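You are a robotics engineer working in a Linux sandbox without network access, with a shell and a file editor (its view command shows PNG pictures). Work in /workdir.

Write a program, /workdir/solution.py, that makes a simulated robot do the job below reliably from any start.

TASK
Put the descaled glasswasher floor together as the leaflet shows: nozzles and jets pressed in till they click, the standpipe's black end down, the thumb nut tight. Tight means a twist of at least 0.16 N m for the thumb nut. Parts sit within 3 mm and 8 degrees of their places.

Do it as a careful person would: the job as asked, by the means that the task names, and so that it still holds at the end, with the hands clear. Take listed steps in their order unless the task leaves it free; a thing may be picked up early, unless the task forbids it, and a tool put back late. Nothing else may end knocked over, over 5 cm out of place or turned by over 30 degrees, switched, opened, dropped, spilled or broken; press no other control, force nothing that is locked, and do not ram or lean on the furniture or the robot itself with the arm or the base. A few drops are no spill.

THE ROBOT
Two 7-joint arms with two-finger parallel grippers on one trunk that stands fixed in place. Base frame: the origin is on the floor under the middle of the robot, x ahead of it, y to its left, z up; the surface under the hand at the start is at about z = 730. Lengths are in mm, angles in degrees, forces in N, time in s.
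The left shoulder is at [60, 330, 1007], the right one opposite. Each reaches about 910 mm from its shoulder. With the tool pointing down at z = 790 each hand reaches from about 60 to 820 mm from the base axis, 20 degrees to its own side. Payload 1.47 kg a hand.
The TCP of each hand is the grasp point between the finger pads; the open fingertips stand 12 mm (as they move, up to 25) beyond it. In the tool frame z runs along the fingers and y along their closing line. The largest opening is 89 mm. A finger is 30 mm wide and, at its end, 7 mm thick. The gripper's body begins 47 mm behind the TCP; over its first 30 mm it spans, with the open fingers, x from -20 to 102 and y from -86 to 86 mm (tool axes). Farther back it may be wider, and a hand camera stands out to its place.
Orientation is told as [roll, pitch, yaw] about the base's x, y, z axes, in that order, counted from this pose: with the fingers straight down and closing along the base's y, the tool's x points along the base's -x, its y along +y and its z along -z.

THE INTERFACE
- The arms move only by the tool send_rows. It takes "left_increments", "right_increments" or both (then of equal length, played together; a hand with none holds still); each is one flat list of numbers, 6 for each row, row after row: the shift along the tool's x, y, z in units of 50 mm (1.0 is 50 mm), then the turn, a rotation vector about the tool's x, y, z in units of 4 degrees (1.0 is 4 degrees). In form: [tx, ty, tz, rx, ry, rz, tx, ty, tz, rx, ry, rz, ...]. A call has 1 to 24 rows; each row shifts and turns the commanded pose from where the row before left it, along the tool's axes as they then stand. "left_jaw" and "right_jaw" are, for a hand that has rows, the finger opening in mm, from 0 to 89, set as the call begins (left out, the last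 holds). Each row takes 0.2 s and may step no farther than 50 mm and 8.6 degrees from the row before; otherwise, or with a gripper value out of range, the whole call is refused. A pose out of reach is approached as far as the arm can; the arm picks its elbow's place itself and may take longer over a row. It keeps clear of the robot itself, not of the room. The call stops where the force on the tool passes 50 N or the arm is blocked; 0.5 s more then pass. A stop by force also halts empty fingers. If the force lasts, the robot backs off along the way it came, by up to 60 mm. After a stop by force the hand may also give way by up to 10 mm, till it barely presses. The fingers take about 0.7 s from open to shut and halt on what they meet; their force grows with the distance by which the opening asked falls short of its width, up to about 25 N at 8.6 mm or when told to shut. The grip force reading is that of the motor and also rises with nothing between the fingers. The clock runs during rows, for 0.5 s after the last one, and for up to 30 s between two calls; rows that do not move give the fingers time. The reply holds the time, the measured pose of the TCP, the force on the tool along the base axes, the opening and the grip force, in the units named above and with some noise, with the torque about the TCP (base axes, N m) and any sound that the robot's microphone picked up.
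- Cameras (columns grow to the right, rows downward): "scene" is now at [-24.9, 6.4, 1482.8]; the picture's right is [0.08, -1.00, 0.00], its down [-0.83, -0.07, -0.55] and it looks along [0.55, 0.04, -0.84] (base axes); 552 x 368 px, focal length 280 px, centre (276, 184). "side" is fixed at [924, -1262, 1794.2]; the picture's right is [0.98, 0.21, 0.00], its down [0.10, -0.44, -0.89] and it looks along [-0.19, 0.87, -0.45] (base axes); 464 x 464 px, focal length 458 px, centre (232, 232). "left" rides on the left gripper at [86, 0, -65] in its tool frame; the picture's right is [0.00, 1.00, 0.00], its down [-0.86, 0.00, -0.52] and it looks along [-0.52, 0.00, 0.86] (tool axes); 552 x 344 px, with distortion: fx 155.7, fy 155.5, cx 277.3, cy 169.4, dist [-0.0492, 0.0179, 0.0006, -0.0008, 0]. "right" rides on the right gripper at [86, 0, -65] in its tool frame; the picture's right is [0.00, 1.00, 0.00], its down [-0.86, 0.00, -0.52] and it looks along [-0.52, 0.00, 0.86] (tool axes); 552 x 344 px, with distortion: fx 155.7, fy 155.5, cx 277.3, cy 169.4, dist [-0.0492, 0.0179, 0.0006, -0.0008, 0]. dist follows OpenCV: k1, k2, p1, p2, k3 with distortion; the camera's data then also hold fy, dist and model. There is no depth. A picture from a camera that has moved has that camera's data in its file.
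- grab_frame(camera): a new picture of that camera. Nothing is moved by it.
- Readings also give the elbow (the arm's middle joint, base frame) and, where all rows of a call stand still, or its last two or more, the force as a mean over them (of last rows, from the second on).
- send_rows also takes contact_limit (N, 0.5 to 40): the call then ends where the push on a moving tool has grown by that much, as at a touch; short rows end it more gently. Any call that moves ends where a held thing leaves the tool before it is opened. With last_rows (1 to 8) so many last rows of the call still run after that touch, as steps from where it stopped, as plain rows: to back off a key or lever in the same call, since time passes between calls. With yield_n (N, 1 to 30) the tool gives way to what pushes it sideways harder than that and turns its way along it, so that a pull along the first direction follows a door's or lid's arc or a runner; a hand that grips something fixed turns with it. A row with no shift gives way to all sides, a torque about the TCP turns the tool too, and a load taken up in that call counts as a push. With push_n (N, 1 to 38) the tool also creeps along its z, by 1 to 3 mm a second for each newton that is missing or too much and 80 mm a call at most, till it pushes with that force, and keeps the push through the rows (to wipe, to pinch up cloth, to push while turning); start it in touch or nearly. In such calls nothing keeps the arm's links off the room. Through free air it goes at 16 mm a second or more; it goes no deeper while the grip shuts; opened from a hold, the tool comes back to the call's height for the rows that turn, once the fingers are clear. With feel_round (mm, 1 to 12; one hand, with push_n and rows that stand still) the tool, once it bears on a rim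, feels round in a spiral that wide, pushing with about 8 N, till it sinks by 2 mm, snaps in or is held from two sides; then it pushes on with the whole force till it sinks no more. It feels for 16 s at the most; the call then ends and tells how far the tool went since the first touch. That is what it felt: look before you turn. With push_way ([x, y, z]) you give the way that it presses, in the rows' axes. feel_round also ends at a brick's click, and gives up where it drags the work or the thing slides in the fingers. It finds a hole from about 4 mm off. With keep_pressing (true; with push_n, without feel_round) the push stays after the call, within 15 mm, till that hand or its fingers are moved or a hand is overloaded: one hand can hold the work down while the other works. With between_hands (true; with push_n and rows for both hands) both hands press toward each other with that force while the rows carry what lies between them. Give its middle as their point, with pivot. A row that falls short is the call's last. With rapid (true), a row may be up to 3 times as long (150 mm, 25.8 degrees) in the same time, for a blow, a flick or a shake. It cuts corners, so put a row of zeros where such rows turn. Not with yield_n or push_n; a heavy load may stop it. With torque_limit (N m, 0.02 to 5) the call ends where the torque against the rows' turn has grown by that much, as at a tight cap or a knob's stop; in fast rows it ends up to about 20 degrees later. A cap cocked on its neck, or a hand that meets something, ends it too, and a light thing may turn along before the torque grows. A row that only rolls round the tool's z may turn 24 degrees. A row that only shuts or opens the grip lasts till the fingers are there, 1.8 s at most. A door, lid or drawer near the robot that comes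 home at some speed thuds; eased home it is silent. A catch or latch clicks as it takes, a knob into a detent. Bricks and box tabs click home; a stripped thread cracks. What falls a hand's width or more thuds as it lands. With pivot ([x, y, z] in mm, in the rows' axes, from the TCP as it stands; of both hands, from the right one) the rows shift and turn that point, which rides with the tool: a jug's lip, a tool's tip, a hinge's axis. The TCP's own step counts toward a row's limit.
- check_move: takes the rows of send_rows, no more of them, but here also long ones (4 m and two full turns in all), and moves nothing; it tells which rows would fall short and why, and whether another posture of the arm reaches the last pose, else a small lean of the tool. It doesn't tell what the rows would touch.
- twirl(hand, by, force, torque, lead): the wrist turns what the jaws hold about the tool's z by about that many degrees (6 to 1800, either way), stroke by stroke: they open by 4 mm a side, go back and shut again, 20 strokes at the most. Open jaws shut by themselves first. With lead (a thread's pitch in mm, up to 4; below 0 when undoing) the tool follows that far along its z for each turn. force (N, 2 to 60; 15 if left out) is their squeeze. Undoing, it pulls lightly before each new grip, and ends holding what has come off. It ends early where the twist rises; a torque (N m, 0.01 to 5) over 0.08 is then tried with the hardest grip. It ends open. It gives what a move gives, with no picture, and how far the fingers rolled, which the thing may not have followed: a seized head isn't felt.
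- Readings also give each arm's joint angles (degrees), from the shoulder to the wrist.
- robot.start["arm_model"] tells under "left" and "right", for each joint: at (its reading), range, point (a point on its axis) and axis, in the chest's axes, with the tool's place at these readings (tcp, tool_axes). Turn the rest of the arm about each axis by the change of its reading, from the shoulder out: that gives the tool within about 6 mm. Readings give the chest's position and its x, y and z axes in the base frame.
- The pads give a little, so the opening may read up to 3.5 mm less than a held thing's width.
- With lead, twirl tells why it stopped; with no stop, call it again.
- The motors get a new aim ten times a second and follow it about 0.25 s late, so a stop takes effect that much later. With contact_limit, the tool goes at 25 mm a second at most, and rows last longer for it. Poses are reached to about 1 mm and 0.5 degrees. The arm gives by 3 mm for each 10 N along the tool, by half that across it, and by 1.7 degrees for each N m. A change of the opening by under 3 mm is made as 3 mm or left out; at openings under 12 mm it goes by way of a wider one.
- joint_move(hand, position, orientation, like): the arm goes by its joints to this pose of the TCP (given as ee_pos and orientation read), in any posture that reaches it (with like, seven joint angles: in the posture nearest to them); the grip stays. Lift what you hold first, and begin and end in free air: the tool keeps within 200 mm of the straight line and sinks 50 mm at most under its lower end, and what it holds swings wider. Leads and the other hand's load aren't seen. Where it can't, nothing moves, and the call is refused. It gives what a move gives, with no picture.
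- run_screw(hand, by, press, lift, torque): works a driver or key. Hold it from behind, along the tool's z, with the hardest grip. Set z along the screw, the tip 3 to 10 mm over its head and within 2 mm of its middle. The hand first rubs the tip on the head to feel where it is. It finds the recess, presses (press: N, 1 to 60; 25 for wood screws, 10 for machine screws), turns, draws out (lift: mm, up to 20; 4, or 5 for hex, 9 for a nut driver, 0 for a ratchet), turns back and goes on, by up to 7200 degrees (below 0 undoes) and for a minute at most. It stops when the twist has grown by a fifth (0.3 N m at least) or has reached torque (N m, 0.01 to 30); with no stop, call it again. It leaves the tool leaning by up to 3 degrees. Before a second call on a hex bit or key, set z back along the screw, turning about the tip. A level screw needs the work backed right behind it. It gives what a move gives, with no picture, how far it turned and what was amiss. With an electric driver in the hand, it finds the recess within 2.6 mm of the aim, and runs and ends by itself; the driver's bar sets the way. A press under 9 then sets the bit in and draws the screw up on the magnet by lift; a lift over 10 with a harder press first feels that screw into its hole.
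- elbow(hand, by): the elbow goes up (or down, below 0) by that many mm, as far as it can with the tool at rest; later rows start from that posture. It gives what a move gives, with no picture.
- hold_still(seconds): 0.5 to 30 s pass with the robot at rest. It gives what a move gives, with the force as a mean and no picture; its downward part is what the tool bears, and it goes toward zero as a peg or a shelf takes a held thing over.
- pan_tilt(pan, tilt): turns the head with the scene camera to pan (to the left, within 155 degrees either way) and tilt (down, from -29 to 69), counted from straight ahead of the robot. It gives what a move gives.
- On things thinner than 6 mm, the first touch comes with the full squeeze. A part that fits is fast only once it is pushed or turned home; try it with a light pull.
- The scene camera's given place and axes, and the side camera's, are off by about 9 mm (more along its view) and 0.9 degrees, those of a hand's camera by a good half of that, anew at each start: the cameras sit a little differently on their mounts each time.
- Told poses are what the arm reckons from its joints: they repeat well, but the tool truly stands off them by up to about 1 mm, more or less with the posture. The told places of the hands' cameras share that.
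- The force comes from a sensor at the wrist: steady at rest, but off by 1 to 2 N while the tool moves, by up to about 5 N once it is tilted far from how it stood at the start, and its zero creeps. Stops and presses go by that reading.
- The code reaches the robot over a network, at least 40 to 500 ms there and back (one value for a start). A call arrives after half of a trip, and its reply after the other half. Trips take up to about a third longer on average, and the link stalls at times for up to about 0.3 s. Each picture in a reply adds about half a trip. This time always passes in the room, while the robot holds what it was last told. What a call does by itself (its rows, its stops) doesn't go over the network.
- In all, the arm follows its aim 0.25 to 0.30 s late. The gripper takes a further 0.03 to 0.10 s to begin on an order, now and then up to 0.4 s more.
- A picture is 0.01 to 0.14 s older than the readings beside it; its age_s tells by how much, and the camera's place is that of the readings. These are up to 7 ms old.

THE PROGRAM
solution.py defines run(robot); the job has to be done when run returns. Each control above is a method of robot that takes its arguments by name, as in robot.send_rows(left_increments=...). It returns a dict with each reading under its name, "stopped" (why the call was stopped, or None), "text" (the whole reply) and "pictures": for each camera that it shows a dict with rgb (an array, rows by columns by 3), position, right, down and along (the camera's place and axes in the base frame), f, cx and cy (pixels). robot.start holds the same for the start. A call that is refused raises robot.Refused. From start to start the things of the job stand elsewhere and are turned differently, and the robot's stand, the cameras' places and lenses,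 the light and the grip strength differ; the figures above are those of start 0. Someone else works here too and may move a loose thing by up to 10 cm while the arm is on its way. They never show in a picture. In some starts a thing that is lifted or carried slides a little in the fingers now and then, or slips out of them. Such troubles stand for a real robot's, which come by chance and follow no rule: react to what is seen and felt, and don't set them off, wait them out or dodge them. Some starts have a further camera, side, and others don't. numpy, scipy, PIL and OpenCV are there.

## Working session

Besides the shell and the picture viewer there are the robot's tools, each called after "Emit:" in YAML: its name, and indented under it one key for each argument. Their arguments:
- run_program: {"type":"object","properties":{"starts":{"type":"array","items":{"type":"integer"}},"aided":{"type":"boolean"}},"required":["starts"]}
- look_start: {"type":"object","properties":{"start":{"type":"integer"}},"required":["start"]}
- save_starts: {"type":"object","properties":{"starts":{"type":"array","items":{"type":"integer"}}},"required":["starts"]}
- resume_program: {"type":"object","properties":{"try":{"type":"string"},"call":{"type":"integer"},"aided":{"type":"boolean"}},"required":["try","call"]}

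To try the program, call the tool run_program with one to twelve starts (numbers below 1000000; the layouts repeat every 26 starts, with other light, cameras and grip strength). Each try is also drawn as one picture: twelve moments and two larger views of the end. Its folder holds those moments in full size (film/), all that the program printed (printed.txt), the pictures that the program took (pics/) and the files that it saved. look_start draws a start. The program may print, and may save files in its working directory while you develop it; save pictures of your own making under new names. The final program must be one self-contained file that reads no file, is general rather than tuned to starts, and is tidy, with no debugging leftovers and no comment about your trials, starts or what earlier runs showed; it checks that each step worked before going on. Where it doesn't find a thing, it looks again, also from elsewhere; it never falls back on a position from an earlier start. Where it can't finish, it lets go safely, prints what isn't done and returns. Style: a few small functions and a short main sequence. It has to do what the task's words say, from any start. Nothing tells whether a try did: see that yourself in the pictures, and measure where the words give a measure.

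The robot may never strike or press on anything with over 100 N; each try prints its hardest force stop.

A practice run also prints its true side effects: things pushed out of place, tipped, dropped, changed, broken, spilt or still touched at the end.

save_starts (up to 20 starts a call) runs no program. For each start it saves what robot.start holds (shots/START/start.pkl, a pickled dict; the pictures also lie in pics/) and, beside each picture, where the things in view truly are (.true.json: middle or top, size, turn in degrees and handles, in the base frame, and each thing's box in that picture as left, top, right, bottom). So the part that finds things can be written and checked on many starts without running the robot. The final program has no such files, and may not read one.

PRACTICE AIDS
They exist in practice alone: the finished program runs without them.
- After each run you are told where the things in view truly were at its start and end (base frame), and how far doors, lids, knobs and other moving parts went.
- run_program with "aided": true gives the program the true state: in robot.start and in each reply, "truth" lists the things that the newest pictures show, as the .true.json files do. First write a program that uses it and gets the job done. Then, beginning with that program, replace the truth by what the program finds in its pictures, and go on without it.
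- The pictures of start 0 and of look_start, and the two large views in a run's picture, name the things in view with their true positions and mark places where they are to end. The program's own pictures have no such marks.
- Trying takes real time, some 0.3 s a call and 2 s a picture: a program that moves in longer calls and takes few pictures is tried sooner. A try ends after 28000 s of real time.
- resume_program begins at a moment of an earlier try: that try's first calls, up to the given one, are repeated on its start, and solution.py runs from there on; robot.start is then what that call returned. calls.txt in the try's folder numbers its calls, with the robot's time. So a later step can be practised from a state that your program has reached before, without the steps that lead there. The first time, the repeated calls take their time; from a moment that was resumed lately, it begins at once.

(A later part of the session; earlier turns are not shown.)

View /tmp/m0.png

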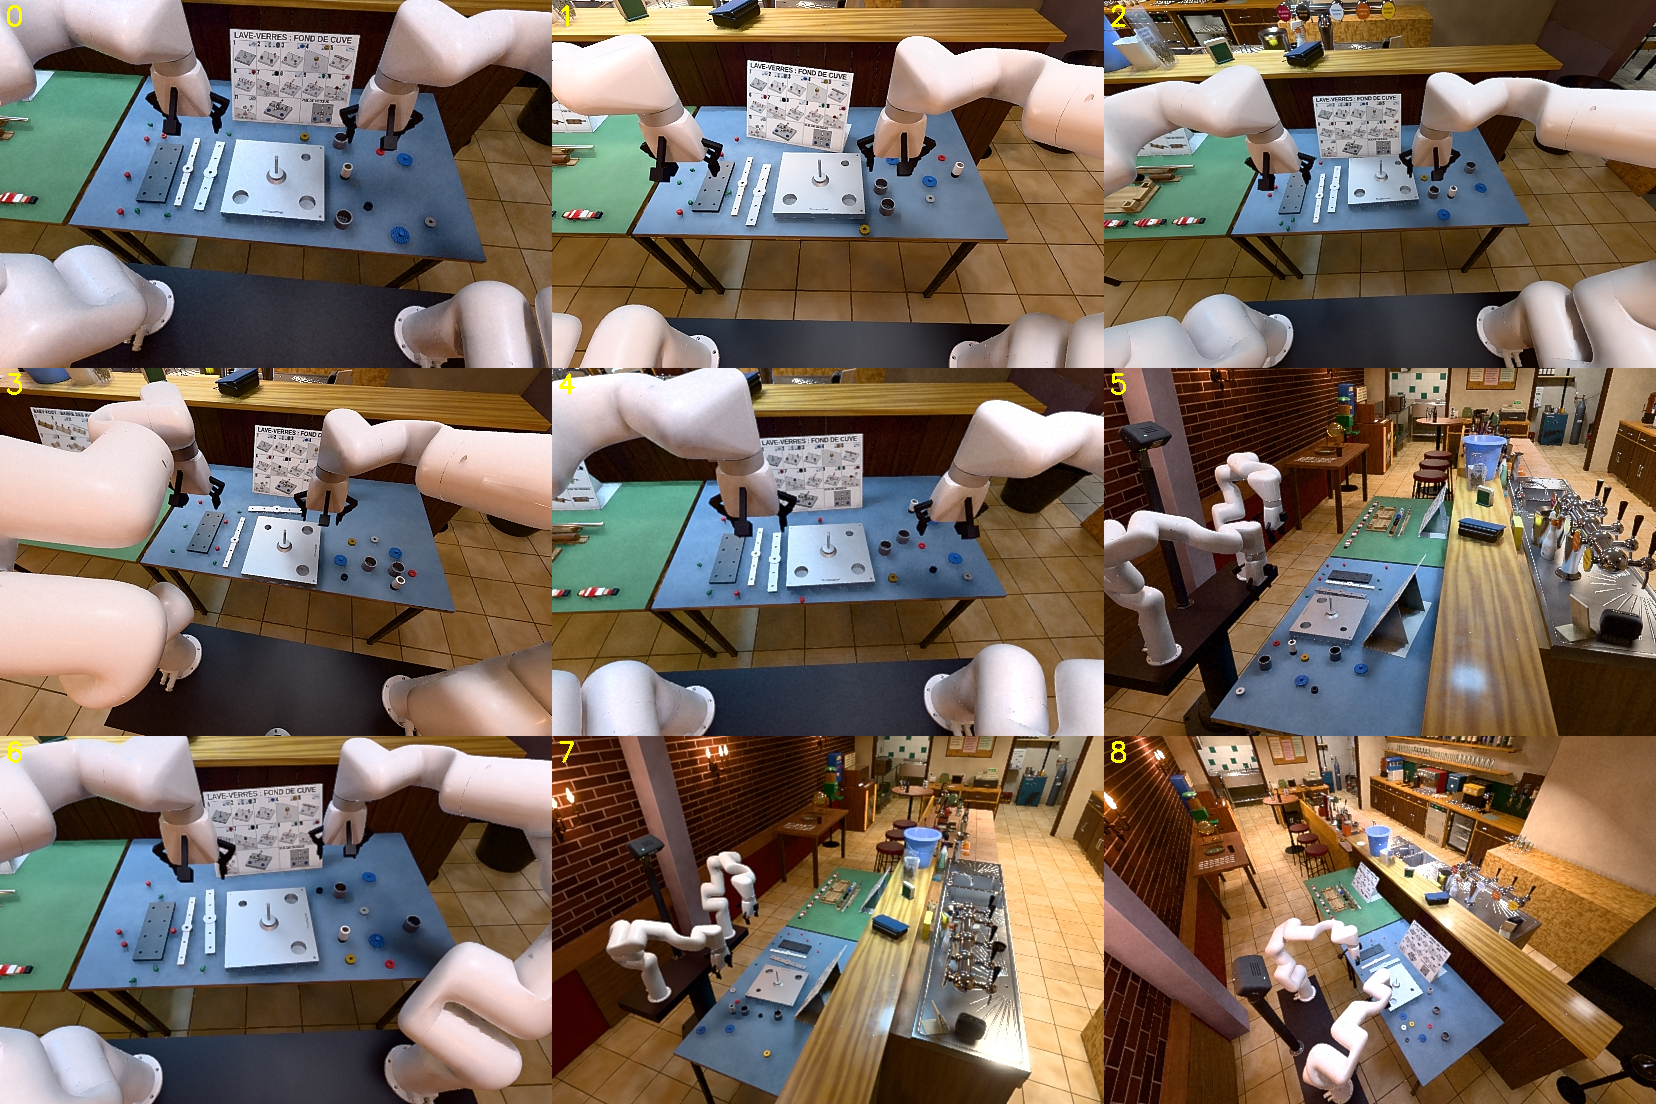

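View /tmp/m9.png

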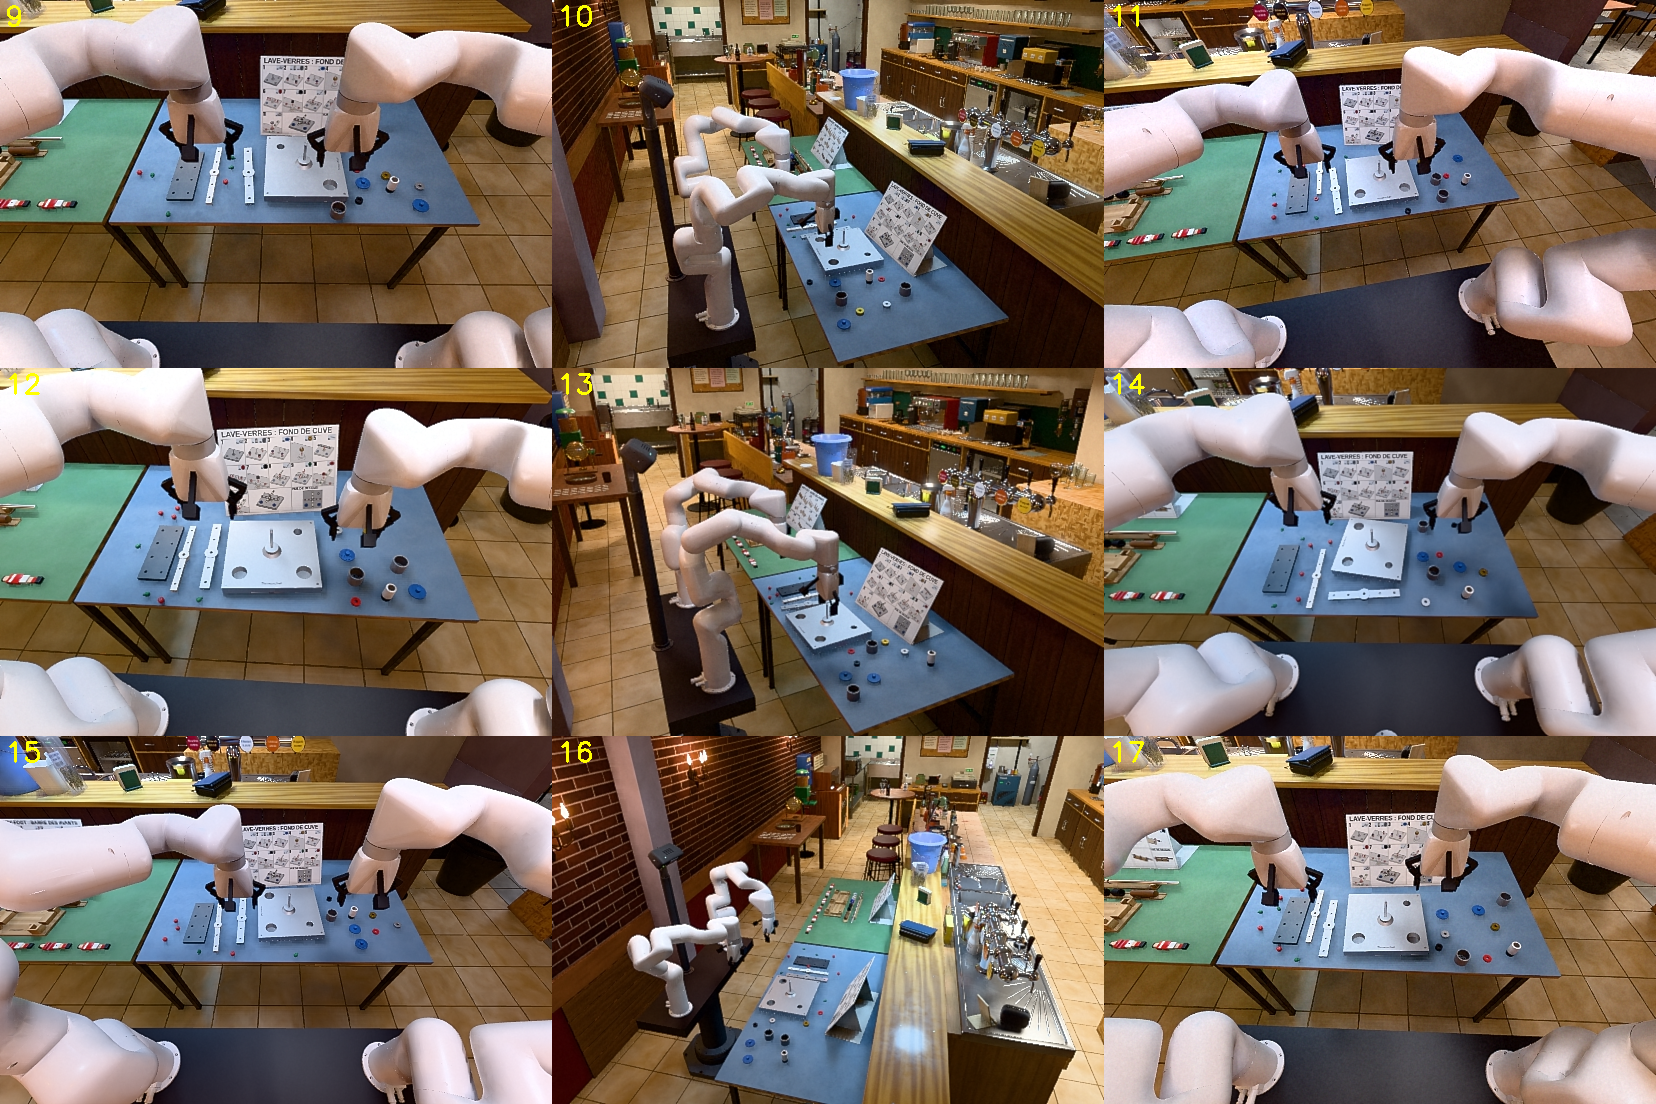

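View /tmp/m18.png

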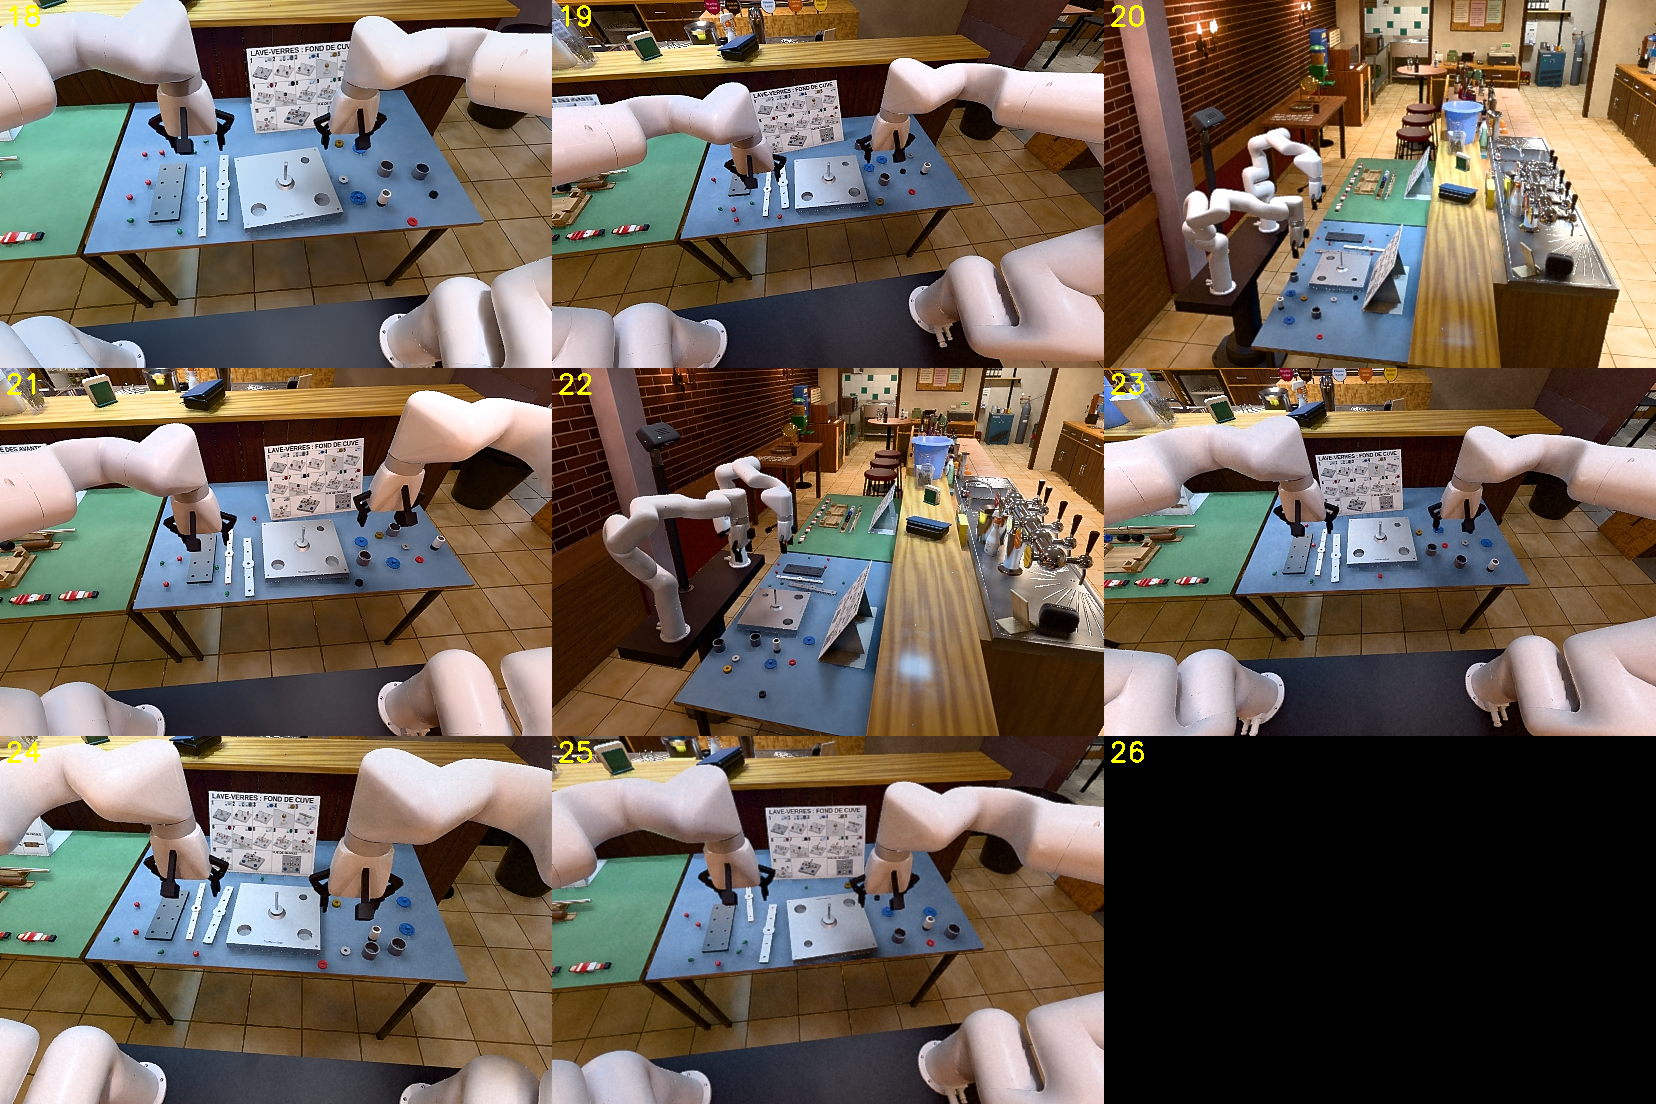

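Emit:
look_start:
  start: 11

```text
clock: 0.0
left_ee_pos: [442.8, 133.8, 1034.4]
left_orientation: [0.0, 0.0, -0.1]
left_contact_force: [0.0, 0.0, 0.0]
left_ft_torque: [0.0, 0.0, 0.0]
left_opening: 88.8
left_grasp_force: 0.0
left_joint angles: [48.8, -10.1, -20.0, 116.0, -3.6, 73.5, -149.9]
left_elbow: [71.9, 343.8, 1303.9]
right_ee_pos: [362.0, -149.3, 1082.9]
right_orientation: [0.0, 0.0, -0.1]
right_contact_force: [0.0, 0.0, 0.0]
right_ft_torque: [0.0, 0.0, 0.0]
right_opening: 88.8
right_grasp_force: 0.1
right_joint angles: [62.2, -27.4, -23.9, 121.3, -10.8, 84.1, -138.2]
right_elbow: [35.8, -421.1, 1289.1]
chest position: [-0.2, 0.1, 1006.9]
chest axes: [[1.0, -0.0004, 0.0], [0.0004, 1.0, 0.0], [0.0, 0.0, 1.0]]
head pan, tilt: [-9.3, 50.9]
pictures: runs/003_start11/pics/000_scene.png, runs/003_start11/pics/000_right.png, runs/003_start11/pics/000_left.png, runs/003_start11/pics/000_side.png
```

```bash
cd /workdir; grep -E "==|floor" alltruth.txt | paste - - ; for s in 5 7 10; do cat shots/$s/pics/000_scene.json; echo; done; python3 -c "
import pickle
for i in range(26):
    s=pickle.load(open(f'shots/{i}/start.pkl','rb'))
    print(i,s['left_ee_pos'],s['left_orientation'],s['right_ee_pos'],s['right_orientation'],s['chest position'],s.get('head pan, tilt'),s['pictures']['left']['f'],s['pictures']['right']['f'],s['pictures']['left']['rgb'].shape, s['pictures']['scene']['f'], s['left_joint angles'],s['right_joint angles'])
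"
```

```text
== 0	   glasswasher floor [465, 50, 799] [300, 280, 138] -90 0 
== 1	   glasswasher floor [615, 50, 799] [300, 280, 138] -90 0 
== 2	   glasswasher floor [658, -9, 799] [300, 280, 138] -88 0 
== 3	   glasswasher floor [515, 79, 799] [300, 280, 138] 0 0 
== 4	   glasswasher floor [550, -41, 799] [300, 280, 138] -89 0 
== 5	   glasswasher floor [638, 44, 799] [300, 280, 138] -90 0 
== 6	   glasswasher floor [503, 5, 799] [300, 280, 138] 3 0 
== 7	   glasswasher floor [694, -11, 799] [300, 280, 138] -175 0 
== 8	   glasswasher floor [666, 44, 799] [300, 280, 138] -91 0 
== 9	   glasswasher floor [692, -94, 799] [300, 280, 138] 0 0 
== 10	   glasswasher floor [654, -41, 799] [300, 280, 138] -90 0 
== 11	   glasswasher floor [615, -100, 799] [300, 280, 138] -90 0 
== 12	   glasswasher floor [558, 61, 799] [300, 280, 138] -87 0 
== 13	   glasswasher floor [583, -165, 799] [300, 280, 138] -87 0 
== 14	   glasswasher floor [557, 58, 799] [300, 280, 138] 171 0 
== 15	   glasswasher floor [662, -72, 799] [300, 280, 138] -177 0 
== 16	   glasswasher floor [635, -82, 799] [300, 280, 138] -91 0 
== 17	   glasswasher floor [556, 8, 799] [300, 280, 138] -87 0 
== 18	   glasswasher floor [538, -96, 799] [300, 280, 138] -84 0 
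== 19	   glasswasher floor [600, -96, 799] [300, 280, 138] -92 0 
== 20	   glasswasher floor [630, -101, 799] [300, 280, 138] -89 0 
== 21	   glasswasher floor [615, -150, 799] [300, 280, 138] -90 0 
== 22	   glasswasher floor [444, -74, 799] [300, 280, 138] 93 0 
== 23	   glasswasher floor [659, -38, 799] [300, 280, 138] -89 0 
== 24	   glasswasher floor [615, 45, 799] [300, 280, 138] -91 0 
== 25	   glasswasher floor [564, -84, 799] [300, 280, 138] 94 0 
{"position": [1157.1, -1305.4, 1791.0], "right": [0.9746, 0.224, 0.0], "down": [0.0983, -0.4277, -0.8986], "along": [-0.2013, 0.8757, -0.4388], "f": 380.4, "cx": 276.0, "cy": 184.0, "age_s": 0.032}
{"position": [1505.4, -1198.9, 2165.9], "right": [0.9321, 0.3622, 0.0], "down": [0.198, -0.5096, -0.8373], "along": [-0.3033, 0.7804, -0.5468], "f": 319.7, "cx": 276.0, "cy": 184.0, "age_s": 0.085}
{"position": [49.4, -1635.6, 1862.9], "right": [0.9493, -0.3143, 0.0], "down": [-0.1277, -0.3859, -0.9137], "along": [0.2871, 0.8674, -0.4065], "f": 424.1, "cx": 276.0, "cy": 184.0, "age_s": 0.022}
0 [403.8, 226.3, 1035.6] [0.0, 0.0, -0.1] [428.8, -173.2, 1005.8] [0.0, 0.1, 0.0] [-0.1, 0.1, 1007.1] [4.7, 56.7] 155.7 155.7 (344, 552, 3) 279.6 [37.0, -24.6, -16.7, 128.4, -7.1, 75.4, -156.5] [82.4, -24.7, -51.1, 124.8, -19.9, 72.5, -139.8]
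1 [407.2, 324.0, 1044.2] [0.0, 0.0, -0.1] [443.4, -133.7, 1027.1] [0.0, -0.1, 0.0] [-0.1, -0.0, 1007.1] [2.7, 49.5] 155.7 155.7 (344, 552, 3) 272.5 [83.0, -58.1, -51.4, 125.2, -42.0, 97.3, -137.1] [56.5, -10.5, -27.1, 117.0, -5.0, 72.4, -148.7]
2 [391.5, 247.8, 1066.0] [0.1, 0.0, 0.1] [440.4, -142.6, 1021.6] [0.0, 0.0, 0.0] [-0.0, 0.0, 1007.1] [-1.9, 49.3] 155.7 155.7 (344, 552, 3) 215.0 [40.4, -29.0, -20.4, 125.9, -9.9, 81.6, -156.0] [80.2, -16.3, -48.2, 118.7, -12.6, 72.7, -143.0]
3 [428.7, 318.8, 1043.1] [0.0, 0.0, 0.0] [461.5, -33.8, 1004.2] [0.0, 0.0, 0.0] [0.1, -0.0, 1007.0] [9.1, 53.5] 155.7 155.7 (344, 552, 3) 219.9 [-56.2, -33.3, 45.0, 124.6, 23.2, 81.1, 159.9] [27.7, 4.4, 9.0, 105.6, -0.7, 70.0, -143.0]
4 [372.6, 119.0, 1088.6] [0.1, -0.1, -0.2] [400.8, -313.7, 1032.5] [0.0, 0.0, -0.1] [0.1, -0.0, 1007.0] [-2.3, 52.2] 155.7 155.7 (344, 552, 3) 243.3 [60.8, -21.3, -21.5, 116.5, -7.8, 83.5, -138.7] [62.9, -41.9, -44.4, 130.1, -28.0, 83.4, -149.6]
5 [365.6, 140.2, 1087.0] [-0.1, 0.0, 0.1] [434.0, -162.1, 992.0] [0.0, -0.1, -0.1] [-0.0, -0.1, 1007.0] None 155.7 155.7 (344, 552, 3) 380.4 [47.0, -23.5, -11.9, 119.6, -4.7, 83.4, -143.3] [81.1, -20.6, -50.8, 125.4, -17.1, 68.8, -141.4]
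6 [437.1, 151.7, 1059.6] [0.0, 0.0, -0.1] [585.1, -195.9, 982.1] [0.0, 0.0, -0.1] [-0.1, -0.1, 1007.1] [-1.2, 53.3] 155.7 155.7 (344, 552, 3) 276.9 [49.6, -13.1, -21.6, 114.5, -4.9, 77.8, -150.5] [-42.6, 30.2, 71.2, 96.4, -29.5, 75.1, -145.7]
7 [415.7, 203.6, 1040.3] [0.0, 0.0, -0.1] [511.8, -229.0, 994.0] [0.0, 0.0, -0.2] [-0.1, 0.1, 1007.0] None 155.7 155.7 (344, 552, 3) 319.7 [62.8, -25.2, -35.7, 124.3, -14.8, 77.1, -146.8] [103.5, -24.9, -80.0, 113.8, -25.8, 72.5, -147.1]
8 [419.7, 194.5, 1087.2] [0.0, 0.1, 0.0] [446.6, -121.7, 1035.9] [0.0, 0.0, 0.0] [-0.1, 0.0, 1007.1] None 155.7 155.7 (344, 552, 3) 216.9 [38.0, -18.8, -14.3, 115.5, -4.6, 82.8, -155.0] [42.7, -8.0, -13.4, 114.0, -1.9, 73.7, -150.1]
9 [435.4, 156.3, 1065.5] [0.0, 0.0, -0.1] [438.4, -148.8, 1040.5] [0.0, 0.0, -0.1] [-0.2, 0.0, 1006.9] [0.9, 50.9] 155.7 155.7 (344, 552, 3) 277.5 [40.0, -13.1, -13.4, 114.2, -3.1, 78.7, -152.5] [83.3, -19.2, -49.9, 116.6, -15.0, 76.4, -141.4]
10 [424.6, 184.8, 1013.8] [0.0, 0.0, 0.0] [486.2, -273.4, 984.7] [0.1, 0.0, -0.2] [-0.0, 0.0, 1007.2] None 155.7 155.7 (344, 552, 3) 424.1 [81.8, -28.0, -50.3, 125.2, -22.0, 74.7, -138.9] [77.6, -19.9, -63.2, 122.2, -19.1, 68.2, -156.7]
11 [442.8, 133.8, 1034.4] [0.0, 0.0, -0.1] [362.0, -149.3, 1082.9] [0.0, 0.0, -0.1] [-0.2, 0.1, 1006.9] [-9.3, 50.9] 155.7 155.7 (344, 552, 3) 212.2 [48.8, -10.1, -20.0, 116.0, -3.6, 73.5, -149.9] [62.2, -27.4, -23.9, 121.3, -10.8, 84.1, -138.2]
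12 [425.4, 182.3, 1062.0] [0.0, 0.0, 0.0] [439.6, -145.4, 988.3] [0.0, 0.0, -0.1] [-0.0, -0.2, 1007.1] [4.1, 51.9] 155.7 155.7 (344, 552, 3) 282.5 [39.0, -17.1, -14.5, 118.2, -4.3, 78.4, -154.1] [83.5, -16.9, -52.5, 123.6, -14.4, 67.5, -142.1]
13 [456.6, 77.0, 1036.7] [0.0, 0.0, -0.1] [461.7, -435.5, 1023.2] [0.0, 0.0, -0.1] [-0.1, -0.0, 1006.8] None 155.7 155.7 (344, 552, 3) 441.9 [28.8, -1.8, 3.7, 107.4, 0.1, 74.3, -147.6] [-65.4, -17.8, 44.8, 120.2, 13.0, 73.1, 154.2]
14 [410.6, 213.5, 1072.7] [0.0, 0.0, 0.0] [425.8, -181.6, 1033.5] [0.0, 0.0, 0.0] [0.0, -0.2, 1007.0] [0.6, 53.5] 155.7 155.7 (344, 552, 3) 211.7 [37.2, -22.2, -15.3, 120.6, -5.8, 80.9, -156.1] [81.7, -27.2, -49.1, 121.9, -20.7, 77.5, -139.4]
15 [450.8, 103.9, 1021.5] [0.0, 0.0, -0.1] [398.6, -236.6, 1090.2] [0.0, -0.1, -0.2] [-0.1, 0.0, 1007.1] [0.1, 49.8] 155.7 155.7 (344, 552, 3) 216.5 [31.0, -5.1, -1.0, 113.6, -0.1, 71.5, -149.9] [76.2, -37.7, -42.2, 119.1, -24.3, 90.5, -139.6]
16 [436.5, 155.7, 989.6] [-0.1, 0.0, 0.2] [401.7, -229.9, 1044.1] [-0.2, 0.1, -0.2] [0.0, 0.0, 1007.1] None 155.7 155.7 (344, 552, 3) 383.6 [39.3, -11.7, -13.6, 125.3, -2.8, 66.0, -152.6] [76.8, -37.8, -45.1, 126.0, -26.0, 83.6, -138.3]
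17 [395.7, 240.0, 1053.1] [0.0, -0.1, -0.1] [446.3, -120.8, 1055.8] [-0.1, 0.1, 0.0] [0.1, -0.0, 1007.0] [1.1, 52.1] 155.7 155.7 (344, 552, 3) 237.9 [68.9, -36.5, -40.1, 126.4, -22.7, 83.6, -142.6] [41.9, -7.9, -12.5, 110.7, -1.7, 77.2, -150.1]
18 [447.8, 116.4, 1044.9] [0.0, 0.0, 0.0] [480.6, -232.1, 994.8] [0.0, 0.0, 0.1] [-0.0, -0.1, 1007.1] [-5.6, 52.2] 155.7 155.7 (344, 552, 3) 283.4 [41.2, -7.2, -11.6, 111.9, -1.5, 75.3, -149.9] [75.0, -15.7, -56.6, 120.9, -14.0, 68.6, -155.4]
19 [442.5, 135.7, 988.3] [-0.1, -0.1, -0.1] [461.6, -252.3, 1010.4] [-0.3, -0.2, -0.2] [-0.1, -0.1, 1006.9] [-7.6, 50.3] 155.7 155.7 (344, 552, 3) 212.8 [68.4, -11.1, -38.9, 122.6, -7.6, 66.2, -146.9] [77.9, -26.7, -56.6, 122.5, -23.4, 74.2, -148.8]
20 [441.6, 138.0, 1020.3] [0.1, 0.1, 0.1] [472.3, -306.5, 983.0] [0.0, -0.1, -0.1] [-0.2, 0.0, 1007.0] None 155.7 155.7 (344, 552, 3) 494.6 [40.3, -9.9, -12.5, 118.5, -2.3, 71.3, -151.2] [77.7, -30.4, -63.7, 125.0, -28.6, 71.8, -152.8]
21 [439.7, 144.5, 1013.5] [0.0, 0.0, 0.0] [438.6, -304.8, 1052.7] [-0.1, -0.1, -0.2] [0.1, 0.0, 1007.1] [-4.3, 49.8] 155.7 155.7 (344, 552, 3) 248.7 [55.6, -12.0, -27.2, 120.5, -5.8, 70.3, -149.1] [77.3, -40.5, -53.4, 120.3, -31.6, 87.3, -146.5]
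22 [448.8, 112.9, 1000.4] [0.0, 0.0, 0.0] [356.0, -164.2, 1090.1] [-0.2, 0.0, -0.1] [-0.0, 0.0, 1006.8] None 155.7 155.7 (344, 552, 3) 361.6 [26.2, -5.8, 2.9, 117.8, 0.3, 68.0, -151.0] [60.4, -29.7, -22.9, 121.9, -11.3, 86.0, -138.9]
23 [431.2, 168.1, 1055.0] [0.0, 0.0, -0.1] [468.2, -256.3, 1016.6] [0.0, 0.0, 0.0] [-0.1, 0.1, 1007.0] [-2.2, 49.6] 155.7 155.7 (344, 552, 3) 212.7 [65.6, -18.5, -36.0, 117.3, -11.0, 78.0, -146.7] [78.7, -25.9, -58.1, 120.5, -22.6, 75.1, -150.5]
24 [409.5, 215.5, 1069.8] [-0.1, 0.0, 0.1] [373.9, -117.3, 1078.4] [0.0, 0.0, -0.1] [0.1, 0.2, 1007.0] [3.5, 49.9] 155.7 155.7 (344, 552, 3) 280.1 [83.4, -37.2, -47.4, 119.9, -26.4, 87.5, -136.1] [62.0, -21.2, -22.7, 117.9, -8.1, 81.8, -138.1]
25 [439.8, 144.5, 1054.9] [0.2, 0.0, 0.1] [417.6, -199.7, 1025.8] [0.0, 0.0, -0.1] [0.0, -0.0, 1007.0] [-7.1, 50.7] 155.7 155.7 (344, 552, 3) 244.4 [55.4, -12.4, -26.3, 114.1, -5.7, 77.2, -149.0] [77.1, -29.8, -46.5, 125.4, -21.7, 77.0, -140.3]
```

View /workdir/runs/003_start11/pics/000_scene.png

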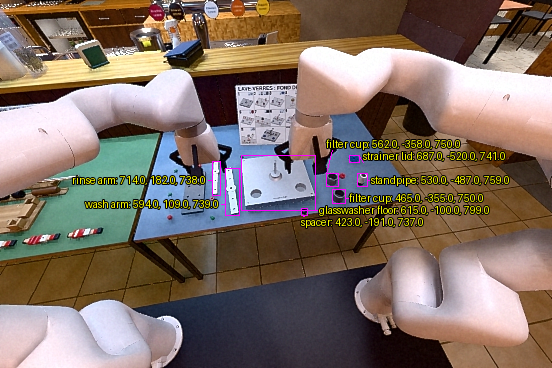

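```bash
cd /workdir; ls -R runs; python3 -c "
import cv2
im=cv2.imread('shots/0/pics/000_scene.png')
cv2.imwrite('/tmp/a.png',cv2.resize(im[25:130,225:365],None,fx=10,fy=10,interpolation=cv2.INTER_LANCZOS4))
im=cv2.imread('shots/0/pics/000_left.png')
im2=cv2.imread('shots/0/pics/000_right.png')
import numpy as np
cv2.imwrite('/tmp/b.png',cv2.resize(np.vstack([im,im2]),None,fx=2.2,fy=2.2,interpolation=cv2.INTER_CUBIC))
"
```

```text
runs:
003_start11

runs/003_start11:
pics

runs/003_start11/pics:
000_left.json
000_left.png
000_right.json
000_right.png
000_scene.json
000_scene.png
000_side.json
000_side.png
```

View /tmp/b.png

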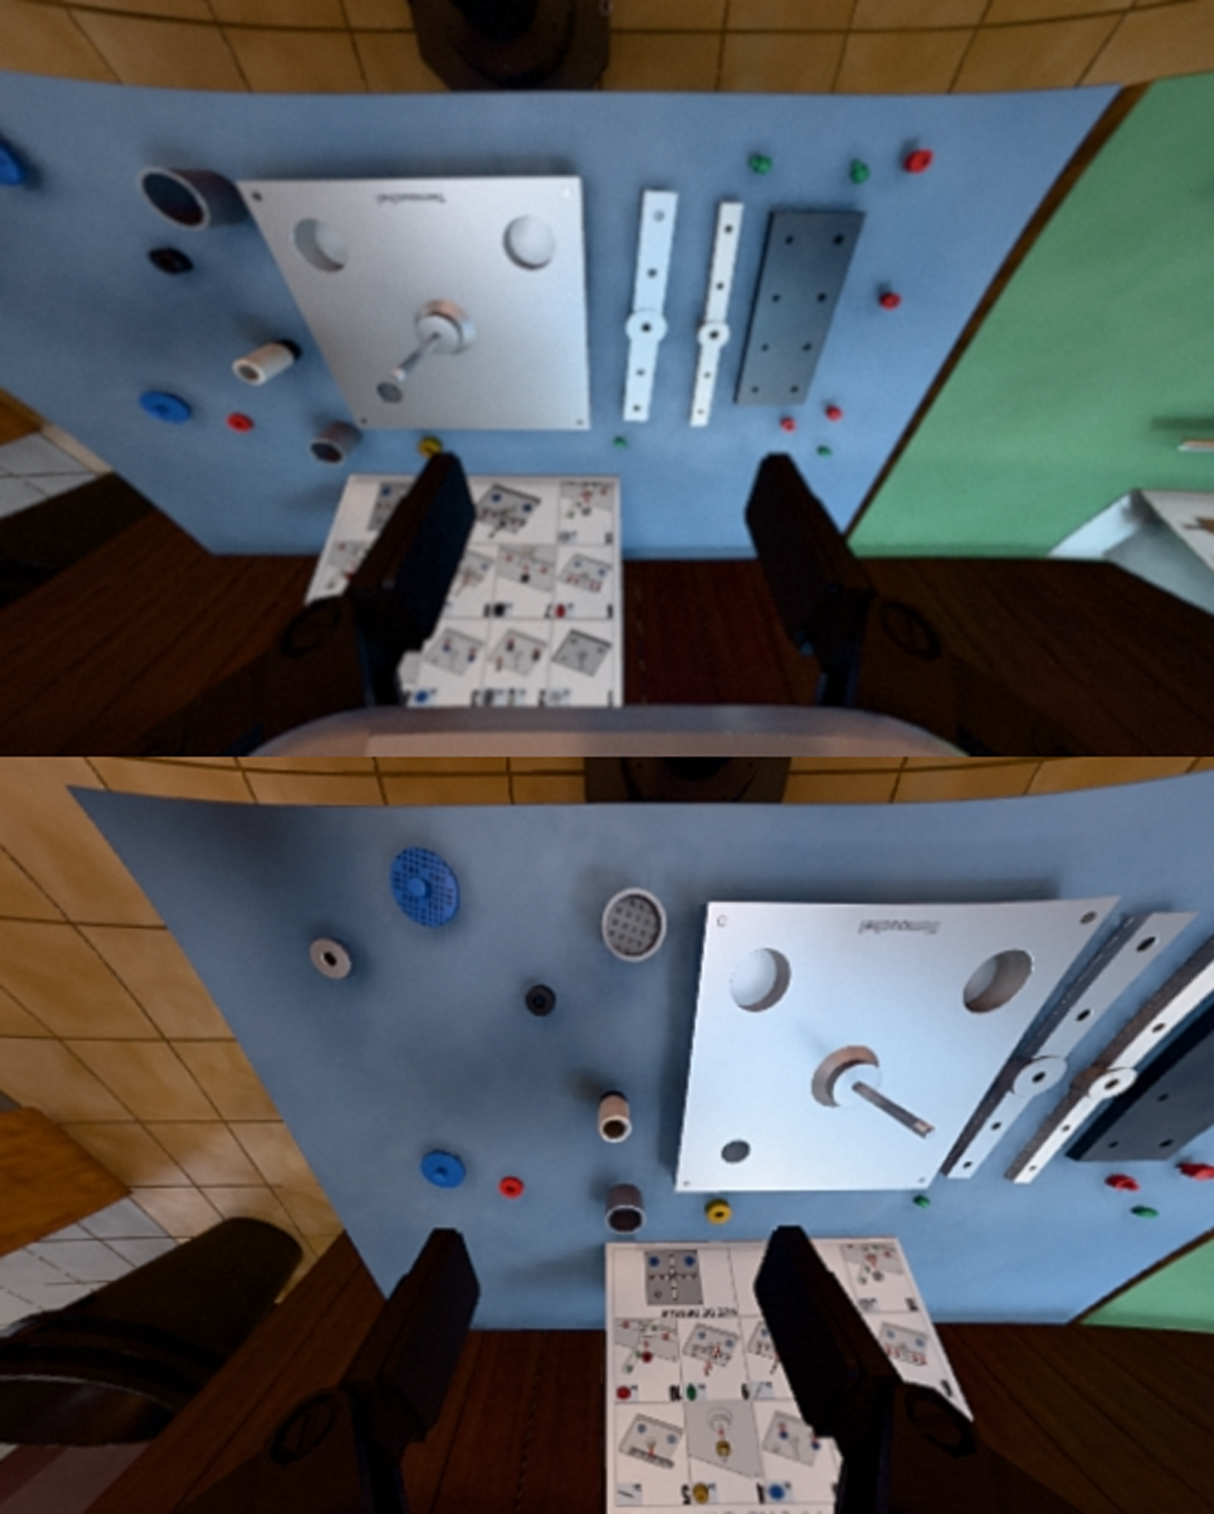

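```bash
mkdir -p /workdir/dev; cd /workdir/dev; cat > base.py <<'EOF'
import time
import numpy as np, cv2
from scipy.spatial.transform import Rotation as Rot
R0 = np.diag([-1.0, 1.0, -1.0])
def rpy(r, p, y): return Rot.from_euler('xyz', [r, p, y], degrees=True).as_matrix() @ R0
class H:
    def __init__(s, robot, side):
        s.r, s.side = robot, side
        s.take(robot.start)
    def take(s, rep):
        s.rep = rep
        s.p = np.array(rep[s.side + '_ee_pos'], float)
        s.R = rpy(*rep[s.side + '_orientation'])
        return rep
    def rows(s, p, R, step=45, turn=8):
        p = np.array(p, float)
        rv = Rot.from_matrix(s.R.T @ R).as_rotvec(degrees=True)
        n = int(max(1, np.ceil(np.linalg.norm(p - s.p) / step), np.ceil(np.linalg.norm(rv) / turn)))
        out = []
        for i in range(n):
            Ri = s.R @ Rot.from_rotvec(rv * i / n, degrees=True).as_matrix()
            out.append(np.r_[Ri.T @ (p - s.p) / n / 50, rv / n / 4])
        return out
    def send(s, rows, jaw=None, **kw):
        for i in range(0, len(rows), 24):
            a = {s.side + '_increments': [float(x) for x in np.ravel(rows[i:i + 24])]}
            if jaw is not None: a[s.side + '_jaw'] = jaw
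            t = time.time()
            rep = s.take(s.r.send_rows(**a, **kw))
            print(s.side, 'n', len(rows[i:i+24]), 'dt %.2f' % (time.time() - t), 'clk', rep['clock'], s.p, rep[s.side + '_orientation'], 'F', rep[s.side + '_contact_force'], 'T', rep[s.side+'_ft_torque'], 'open', rep[s.side + '_opening'], rep[s.side+'_grasp_force'], rep['stopped'], list(rep['pictures']), 'J', rep[s.side+'_joint angles'])
            if rep['stopped']: break
        return rep
    def go(s, p, R=None, jaw=None, step=45, **kw):
        return s.send(s.rows(p, s.R if R is None else R, step), jaw, **kw)
    def cam_to(s, c, R, jaw=None):
        return s.go(np.array(c) - R @ np.array([86, 0, -65.]), R, jaw)
EOF
cat > /tmp/bp.py <<'EOF'
import json,numpy as np
c=json.load(open('/workdir/shots/0/pics/000_scene.json'))
def bp(u,v,z):
    d=np.array(c['along'])+np.array(c['right'])*(u-c['cx'])/c['f']+np.array(c['down'])*(v-c['cy'])/c['f']
    p=np.array(c['position']);return p+d*(z-p[2])/d[2]
for u,v in [(532,400),(990,428)]: print(bp(100+u/4,20+v/4,730))
for z in (900,950,1000,1030): print([bp(100+u/4,20+v/4,z) for u,v in [(520,37),(1040,60)]])
print([bp(100+u/4,20+v/4,740) for u,v in [(232,493),(333,498),(262,726),(146,720)]])
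for u,v in [(200,418),(516,456),(149,763),(269,778),(1322,806)]: print(bp(100+u/4,20+v/4,738))
EOF
python3 /tmp/bp.py
```

```text
[744.54508707 233.12514569 730.        ]
[ 743.03791947 -197.58237561  730.        ]
[array([1065.96050452,  276.78807605,  900.        ]), array([1065.65525711, -227.8401391 ,  900.        ])]
[array([972.37260949, 253.59074626, 950.        ]), array([ 972.09355009, -207.74403931,  950.        ])]
[array([ 878.78471445,  230.39341647, 1000.        ]), array([ 878.53184306, -187.64793953, 1000.        ])]
[array([ 822.63197743,  216.47501859, 1030.        ]), array([ 822.39481884, -175.59027966, 1030.        ])]
[array([598.79595122, 473.85916078, 740.        ]), array([600.35698859, 383.84112643, 740.        ]), array([370.48948625, 377.41106648, 740.        ]), array([368.40127666, 467.55035487, 740.        ])]
[687.98055755 533.43393376 738.        ]
[664.6721897  233.30197347 738.        ]
[333.41532568 453.3558634  738.        ]
[328.46862976 359.97488786 738.        ]
[ 369.05423709 -415.44392833  738.        ]
```

```bash
cd /workdir/dev; cat > ex1.py <<'EOF'
def run(robot):
    L, R = H(robot, 'left'), H(robot, 'right')
    R.go([400, -400, 1000])
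    Rl = rpy(0, -35, 0)
    n = np.array([-0.91, 0, 0.41]); up = np.array([0.41, 0, 0.91])
    L.go([450, 200, 1050], Rl)
    for y, u in [(130, 130), (17, 130), (-100, 130), (-100, 30), (17, 30), (130, 30)]:
        L.cam_to(np.array([805, y, 868]) + u * up + 160 * n, Rl)
        t=time.time(); r = robot.grab_frame(camera='left'); print('grab', time.time()-t, list(r))
    print(r['text'])
    L.go([450, 300, 1000], rpy(0, 0, 0))
    for p in [(310, 503), (314, 362), (333, 453)]:
        L.go([p[0] + 30, p[1], 900])
        L.go([p[0] + 50, p[1], 785])
        robot.grab_frame(camera='left')
        L.go([p[0] + 0, p[1], 785])
        robot.grab_frame(camera='left')
        L.go([p[0] + 30, p[1], 900])
    for p in [(619, 470), (480,430), (480,300)]:
        L.go([p[0] + 30, p[1], 900])
        L.go([p[0] + 50, p[1], 785])
        robot.grab_frame(camera='left')
        L.go([p[0] + 30, p[1], 900])
    L.go([450, 400, 1000])
    for p in [(355, -415), (313, -319), (399, -237), (341, -155), (507, -170), (622, -298), (663,-34)]:
        z = {507: 820, 341: 800, 663:800}.get(p[0], 790)
        R.go([p[0] + 30, p[1], 920])
        R.go([p[0] + 30, p[1], z])
        robot.grab_frame(camera='right')
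        R.go([p[0] + 30, p[1], 920])
    R.go([500, 50, 900])
    robot.grab_frame(camera='right')
    R.go([400, 50, 880], jaw=0)
    print(R.rep['text'])
    robot.grab_frame(camera='right')
    R.go([400, -200, 1000], jaw=14)
    robot.grab_frame(camera='right')
EOF
cat base.py ex1.py > ../solution.py
```

```text
(no output)
```

Emit:
run_program:
  starts: [0]
  aided: true

```text
start 0: the program ran to its end; ended at 113 s after 80 calls; force stops 0; side effects: none; picture: runs/004_start0/film.png
truly, at the start (base frame, mm): glasswasher floor middle [465.0, 50.0, 799.0], turned -90.0 degrees; filter cup middle [341.0, -155.0, 750.0], turned -20.0 degrees; strainer lid middle [313.0, -319.0, 741.0], turned 163.0 degrees; filter cup middle [644.0, -157.0, 750.0], turned -60.0 degrees; strainer lid middle [592.0, -375.0, 741.0], turned 153.0 degrees; standpipe middle [507.0, -170.0, 759.0], turned 11.0 degrees; bearing bush middle [663.0, -34.0, 737.0], turned 78.0 degrees; wash arm middle [472.0, 266.0, 739.0], turned -3.0 degrees; spacer middle [399.0, -237.0, 737.0], turned 19.0 degrees; rinse arm middle [482.0, 343.0, 738.0], turned 1.0 degrees; thrust washer middle [622.0, -298.0, 734.0], turned -62.0 degrees; wash nozzle middle [440.0, 533.0, 740.0], turned 162.0 degrees; wash nozzle middle [619.0, 470.0, 740.0], turned 173.0 degrees; wash nozzle middle [310.0, 503.0, 740.0], turned -26.0 degrees; wash nozzle middle [597.0, 524.0, 740.0], turned -41.0 degrees; rinse jet middle [314.0, 362.0, 737.0], turned -102.0 degrees
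truly, at the end (base frame, mm): glasswasher floor middle [465.0, 50.0, 799.0], turned -90.0 degrees; filter cup middle [341.0, -155.0, 750.0], turned -20.0 degrees; strainer lid middle [313.0, -319.0, 741.0], turned 163.0 degrees; filter cup middle [644.0, -157.0, 750.0], turned -60.0 degrees; strainer lid middle [592.0, -375.0, 741.0], turned 153.0 degrees; standpipe middle [507.0, -170.0, 759.0], turned 11.0 degrees; bearing bush middle [663.0, -34.0, 737.0], turned 78.0 degrees; wash arm middle [472.0, 266.0, 739.0], turned -3.0 degrees; spacer middle [399.0, -237.0, 737.0], turned 19.0 degrees; rinse arm middle [482.0, 343.0, 738.0], turned 1.0 degrees; thrust washer middle [622.0, -298.0, 734.0], turned -62.0 degrees; wash nozzle middle [440.0, 533.0, 740.0], turned 162.0 degrees; wash nozzle middle [619.0, 470.0, 740.0], turned 173.0 degrees; wash nozzle middle [310.0, 503.0, 740.0], turned -26.0 degrees; wash nozzle middle [597.0, 524.0, 740.0], turned -41.0 degrees; rinse jet middle [314.0, 362.0, 737.0], turned -102.0 degrees
.11 clk 91.3 [ 536.4 -170.4  919.6] [0.2, 0.0, 0.3] F [0.0, -0.2, 0.0] T [0.03, 0.0, 0.0] open 88.8 0.0 None [] J [56.5, 11.4, -40.2, 114.1, 8.9, 57.3, -168.3]
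right n 4 dt 1.33 clk 93.1 [ 651.3 -300.1  920.4] [0.0, 0.1, 0.1] F [0.1, -0.2, 0.4] T [0.01, 0.02, 0.0] open 88.8 0.0 None [] J [-1.8, 25.9, 5.8, 90.2, -2.8, 64.2, -175.4]
right n 3 dt 2.02 clk 95.2 [ 653.2 -296.5  791.3] [0.0, 0.1, 0.1] F [-0.1, 0.0, 0.6] T [0.0, -0.02, 0.0] open 88.8 0.1 None [] J [-1.8, 36.1, 6.0, 96.8, -4.7, 47.5, -174.0]
right n 3 dt 1.28 clk 97.1 [ 651.1 -298.2  919. ] [0.0, 0.1, 0.2] F [-0.1, 0.2, -0.4] T [-0.03, 0.01, 0.01] open 88.8 0.0 None [] J [-3.3, 26.0, 7.9, 90.4, -3.8, 64.0, -174.7]
right n 6 dt 2.20 clk 99.9 [693.9 -35.  920.3] [0.0, 0.1, 0.2] F [0.1, 0.8, 0.4] T [-0.1, 0.02, 0.0] open 88.8 0.1 None [] J [21.0, 58.2, 11.5, 36.8, -9.7, 85.7, -152.3]
right n 3 dt 2.31 clk 102.1 [693.  -32.  800.7] [0.0, 0.1, 0.2] F [0.2, 0.3, 0.5] T [-0.04, 0.03, 0.0] open 88.8 0.0 None [] J [19.3, 59.8, 11.8, 53.8, -11.0, 67.3, -150.6]
right n 3 dt 1.97 clk 104.8 [692.4 -34.9 918.1] [0.0, 0.1, 0.2] F [0.2, 0.0, 1.0] T [0.0, 0.04, 0.0] open 88.8 0.1 None [] J [20.3, 56.9, 12.6, 39.7, -10.6, 84.2, -151.8]
right n 5 dt 2.33 clk 107.4 [500.4  50.  900.4] [0.0, 0.1, 0.2] F [0.5, -0.3, 0.3] T [0.05, 0.07, 0.0] open 88.8 0.0 None [] J [27.6, 25.6, 15.7, 95.1, -7.7, 60.5, -134.4]
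right n 3 dt 1.34 clk 109.3 [400.4  49.8 879.9] [0.0, 0.0, 0.1] F [0.1, -0.2, 0.5] T [0.03, 0.03, -0.01] open 0.0 18.9 None [] J [29.8, 14.0, 19.4, 115.4, -5.9, 51.5, -127.7]
clock: 109.3
left_ee_pos: [450.4, 399.2, 1000.3]
left_orientation: [0.0, 0.0, -0.1]
left_contact_force: [0.3, 0.1, 0.2]
left_ft_torque: [-0.02, 0.07, 0.01]
left_opening: 88.8
left_grasp_force: 0.1
left_joint angles: [67.7, -40.7, -61.4, 124.8, -35.6, 79.8, -159.5]
left_elbow: [37.0, 506.8, 1245.9]
right_ee_pos: [400.4, 49.8, 879.9]
right_orientation: [0.0, 0.0, 0.1]
right_contact_force: [0.1, -0.2, 0.5]
right_ft_torque: [0.03, 0.03, -0.01]
right_opening: 0.0
right_grasp_force: 18.9
right_joint angles: [29.8, 14.0, 19.4, 115.4, -5.9, 51.5, -127.7]
right_elbow: [153.8, -255.9, 1279.0]
right joints allow a turn about the tool's z of: [310.0, -50.0]
chest position: [-0.1, 0.1, 1007.1]
chest axes: [[1.0, 0.0, 0.0], [0.0, 1.0, 0.0], [0.0, 0.0, 1.0]]
head pan, tilt: [4.7, 56.7]
right n 7 dt 2.03 clk 112.0 [ 399.6 -199.8 1000.4] [0.2, 0.1, 0.2] F [0.3, -0.4, 0.2] T [0.06, 0.05, 0.0] open 14.1 0.1 None [] J [16.1, -21.8, 4.1, 132.9, 1.9, 68.9, -160.9]
```

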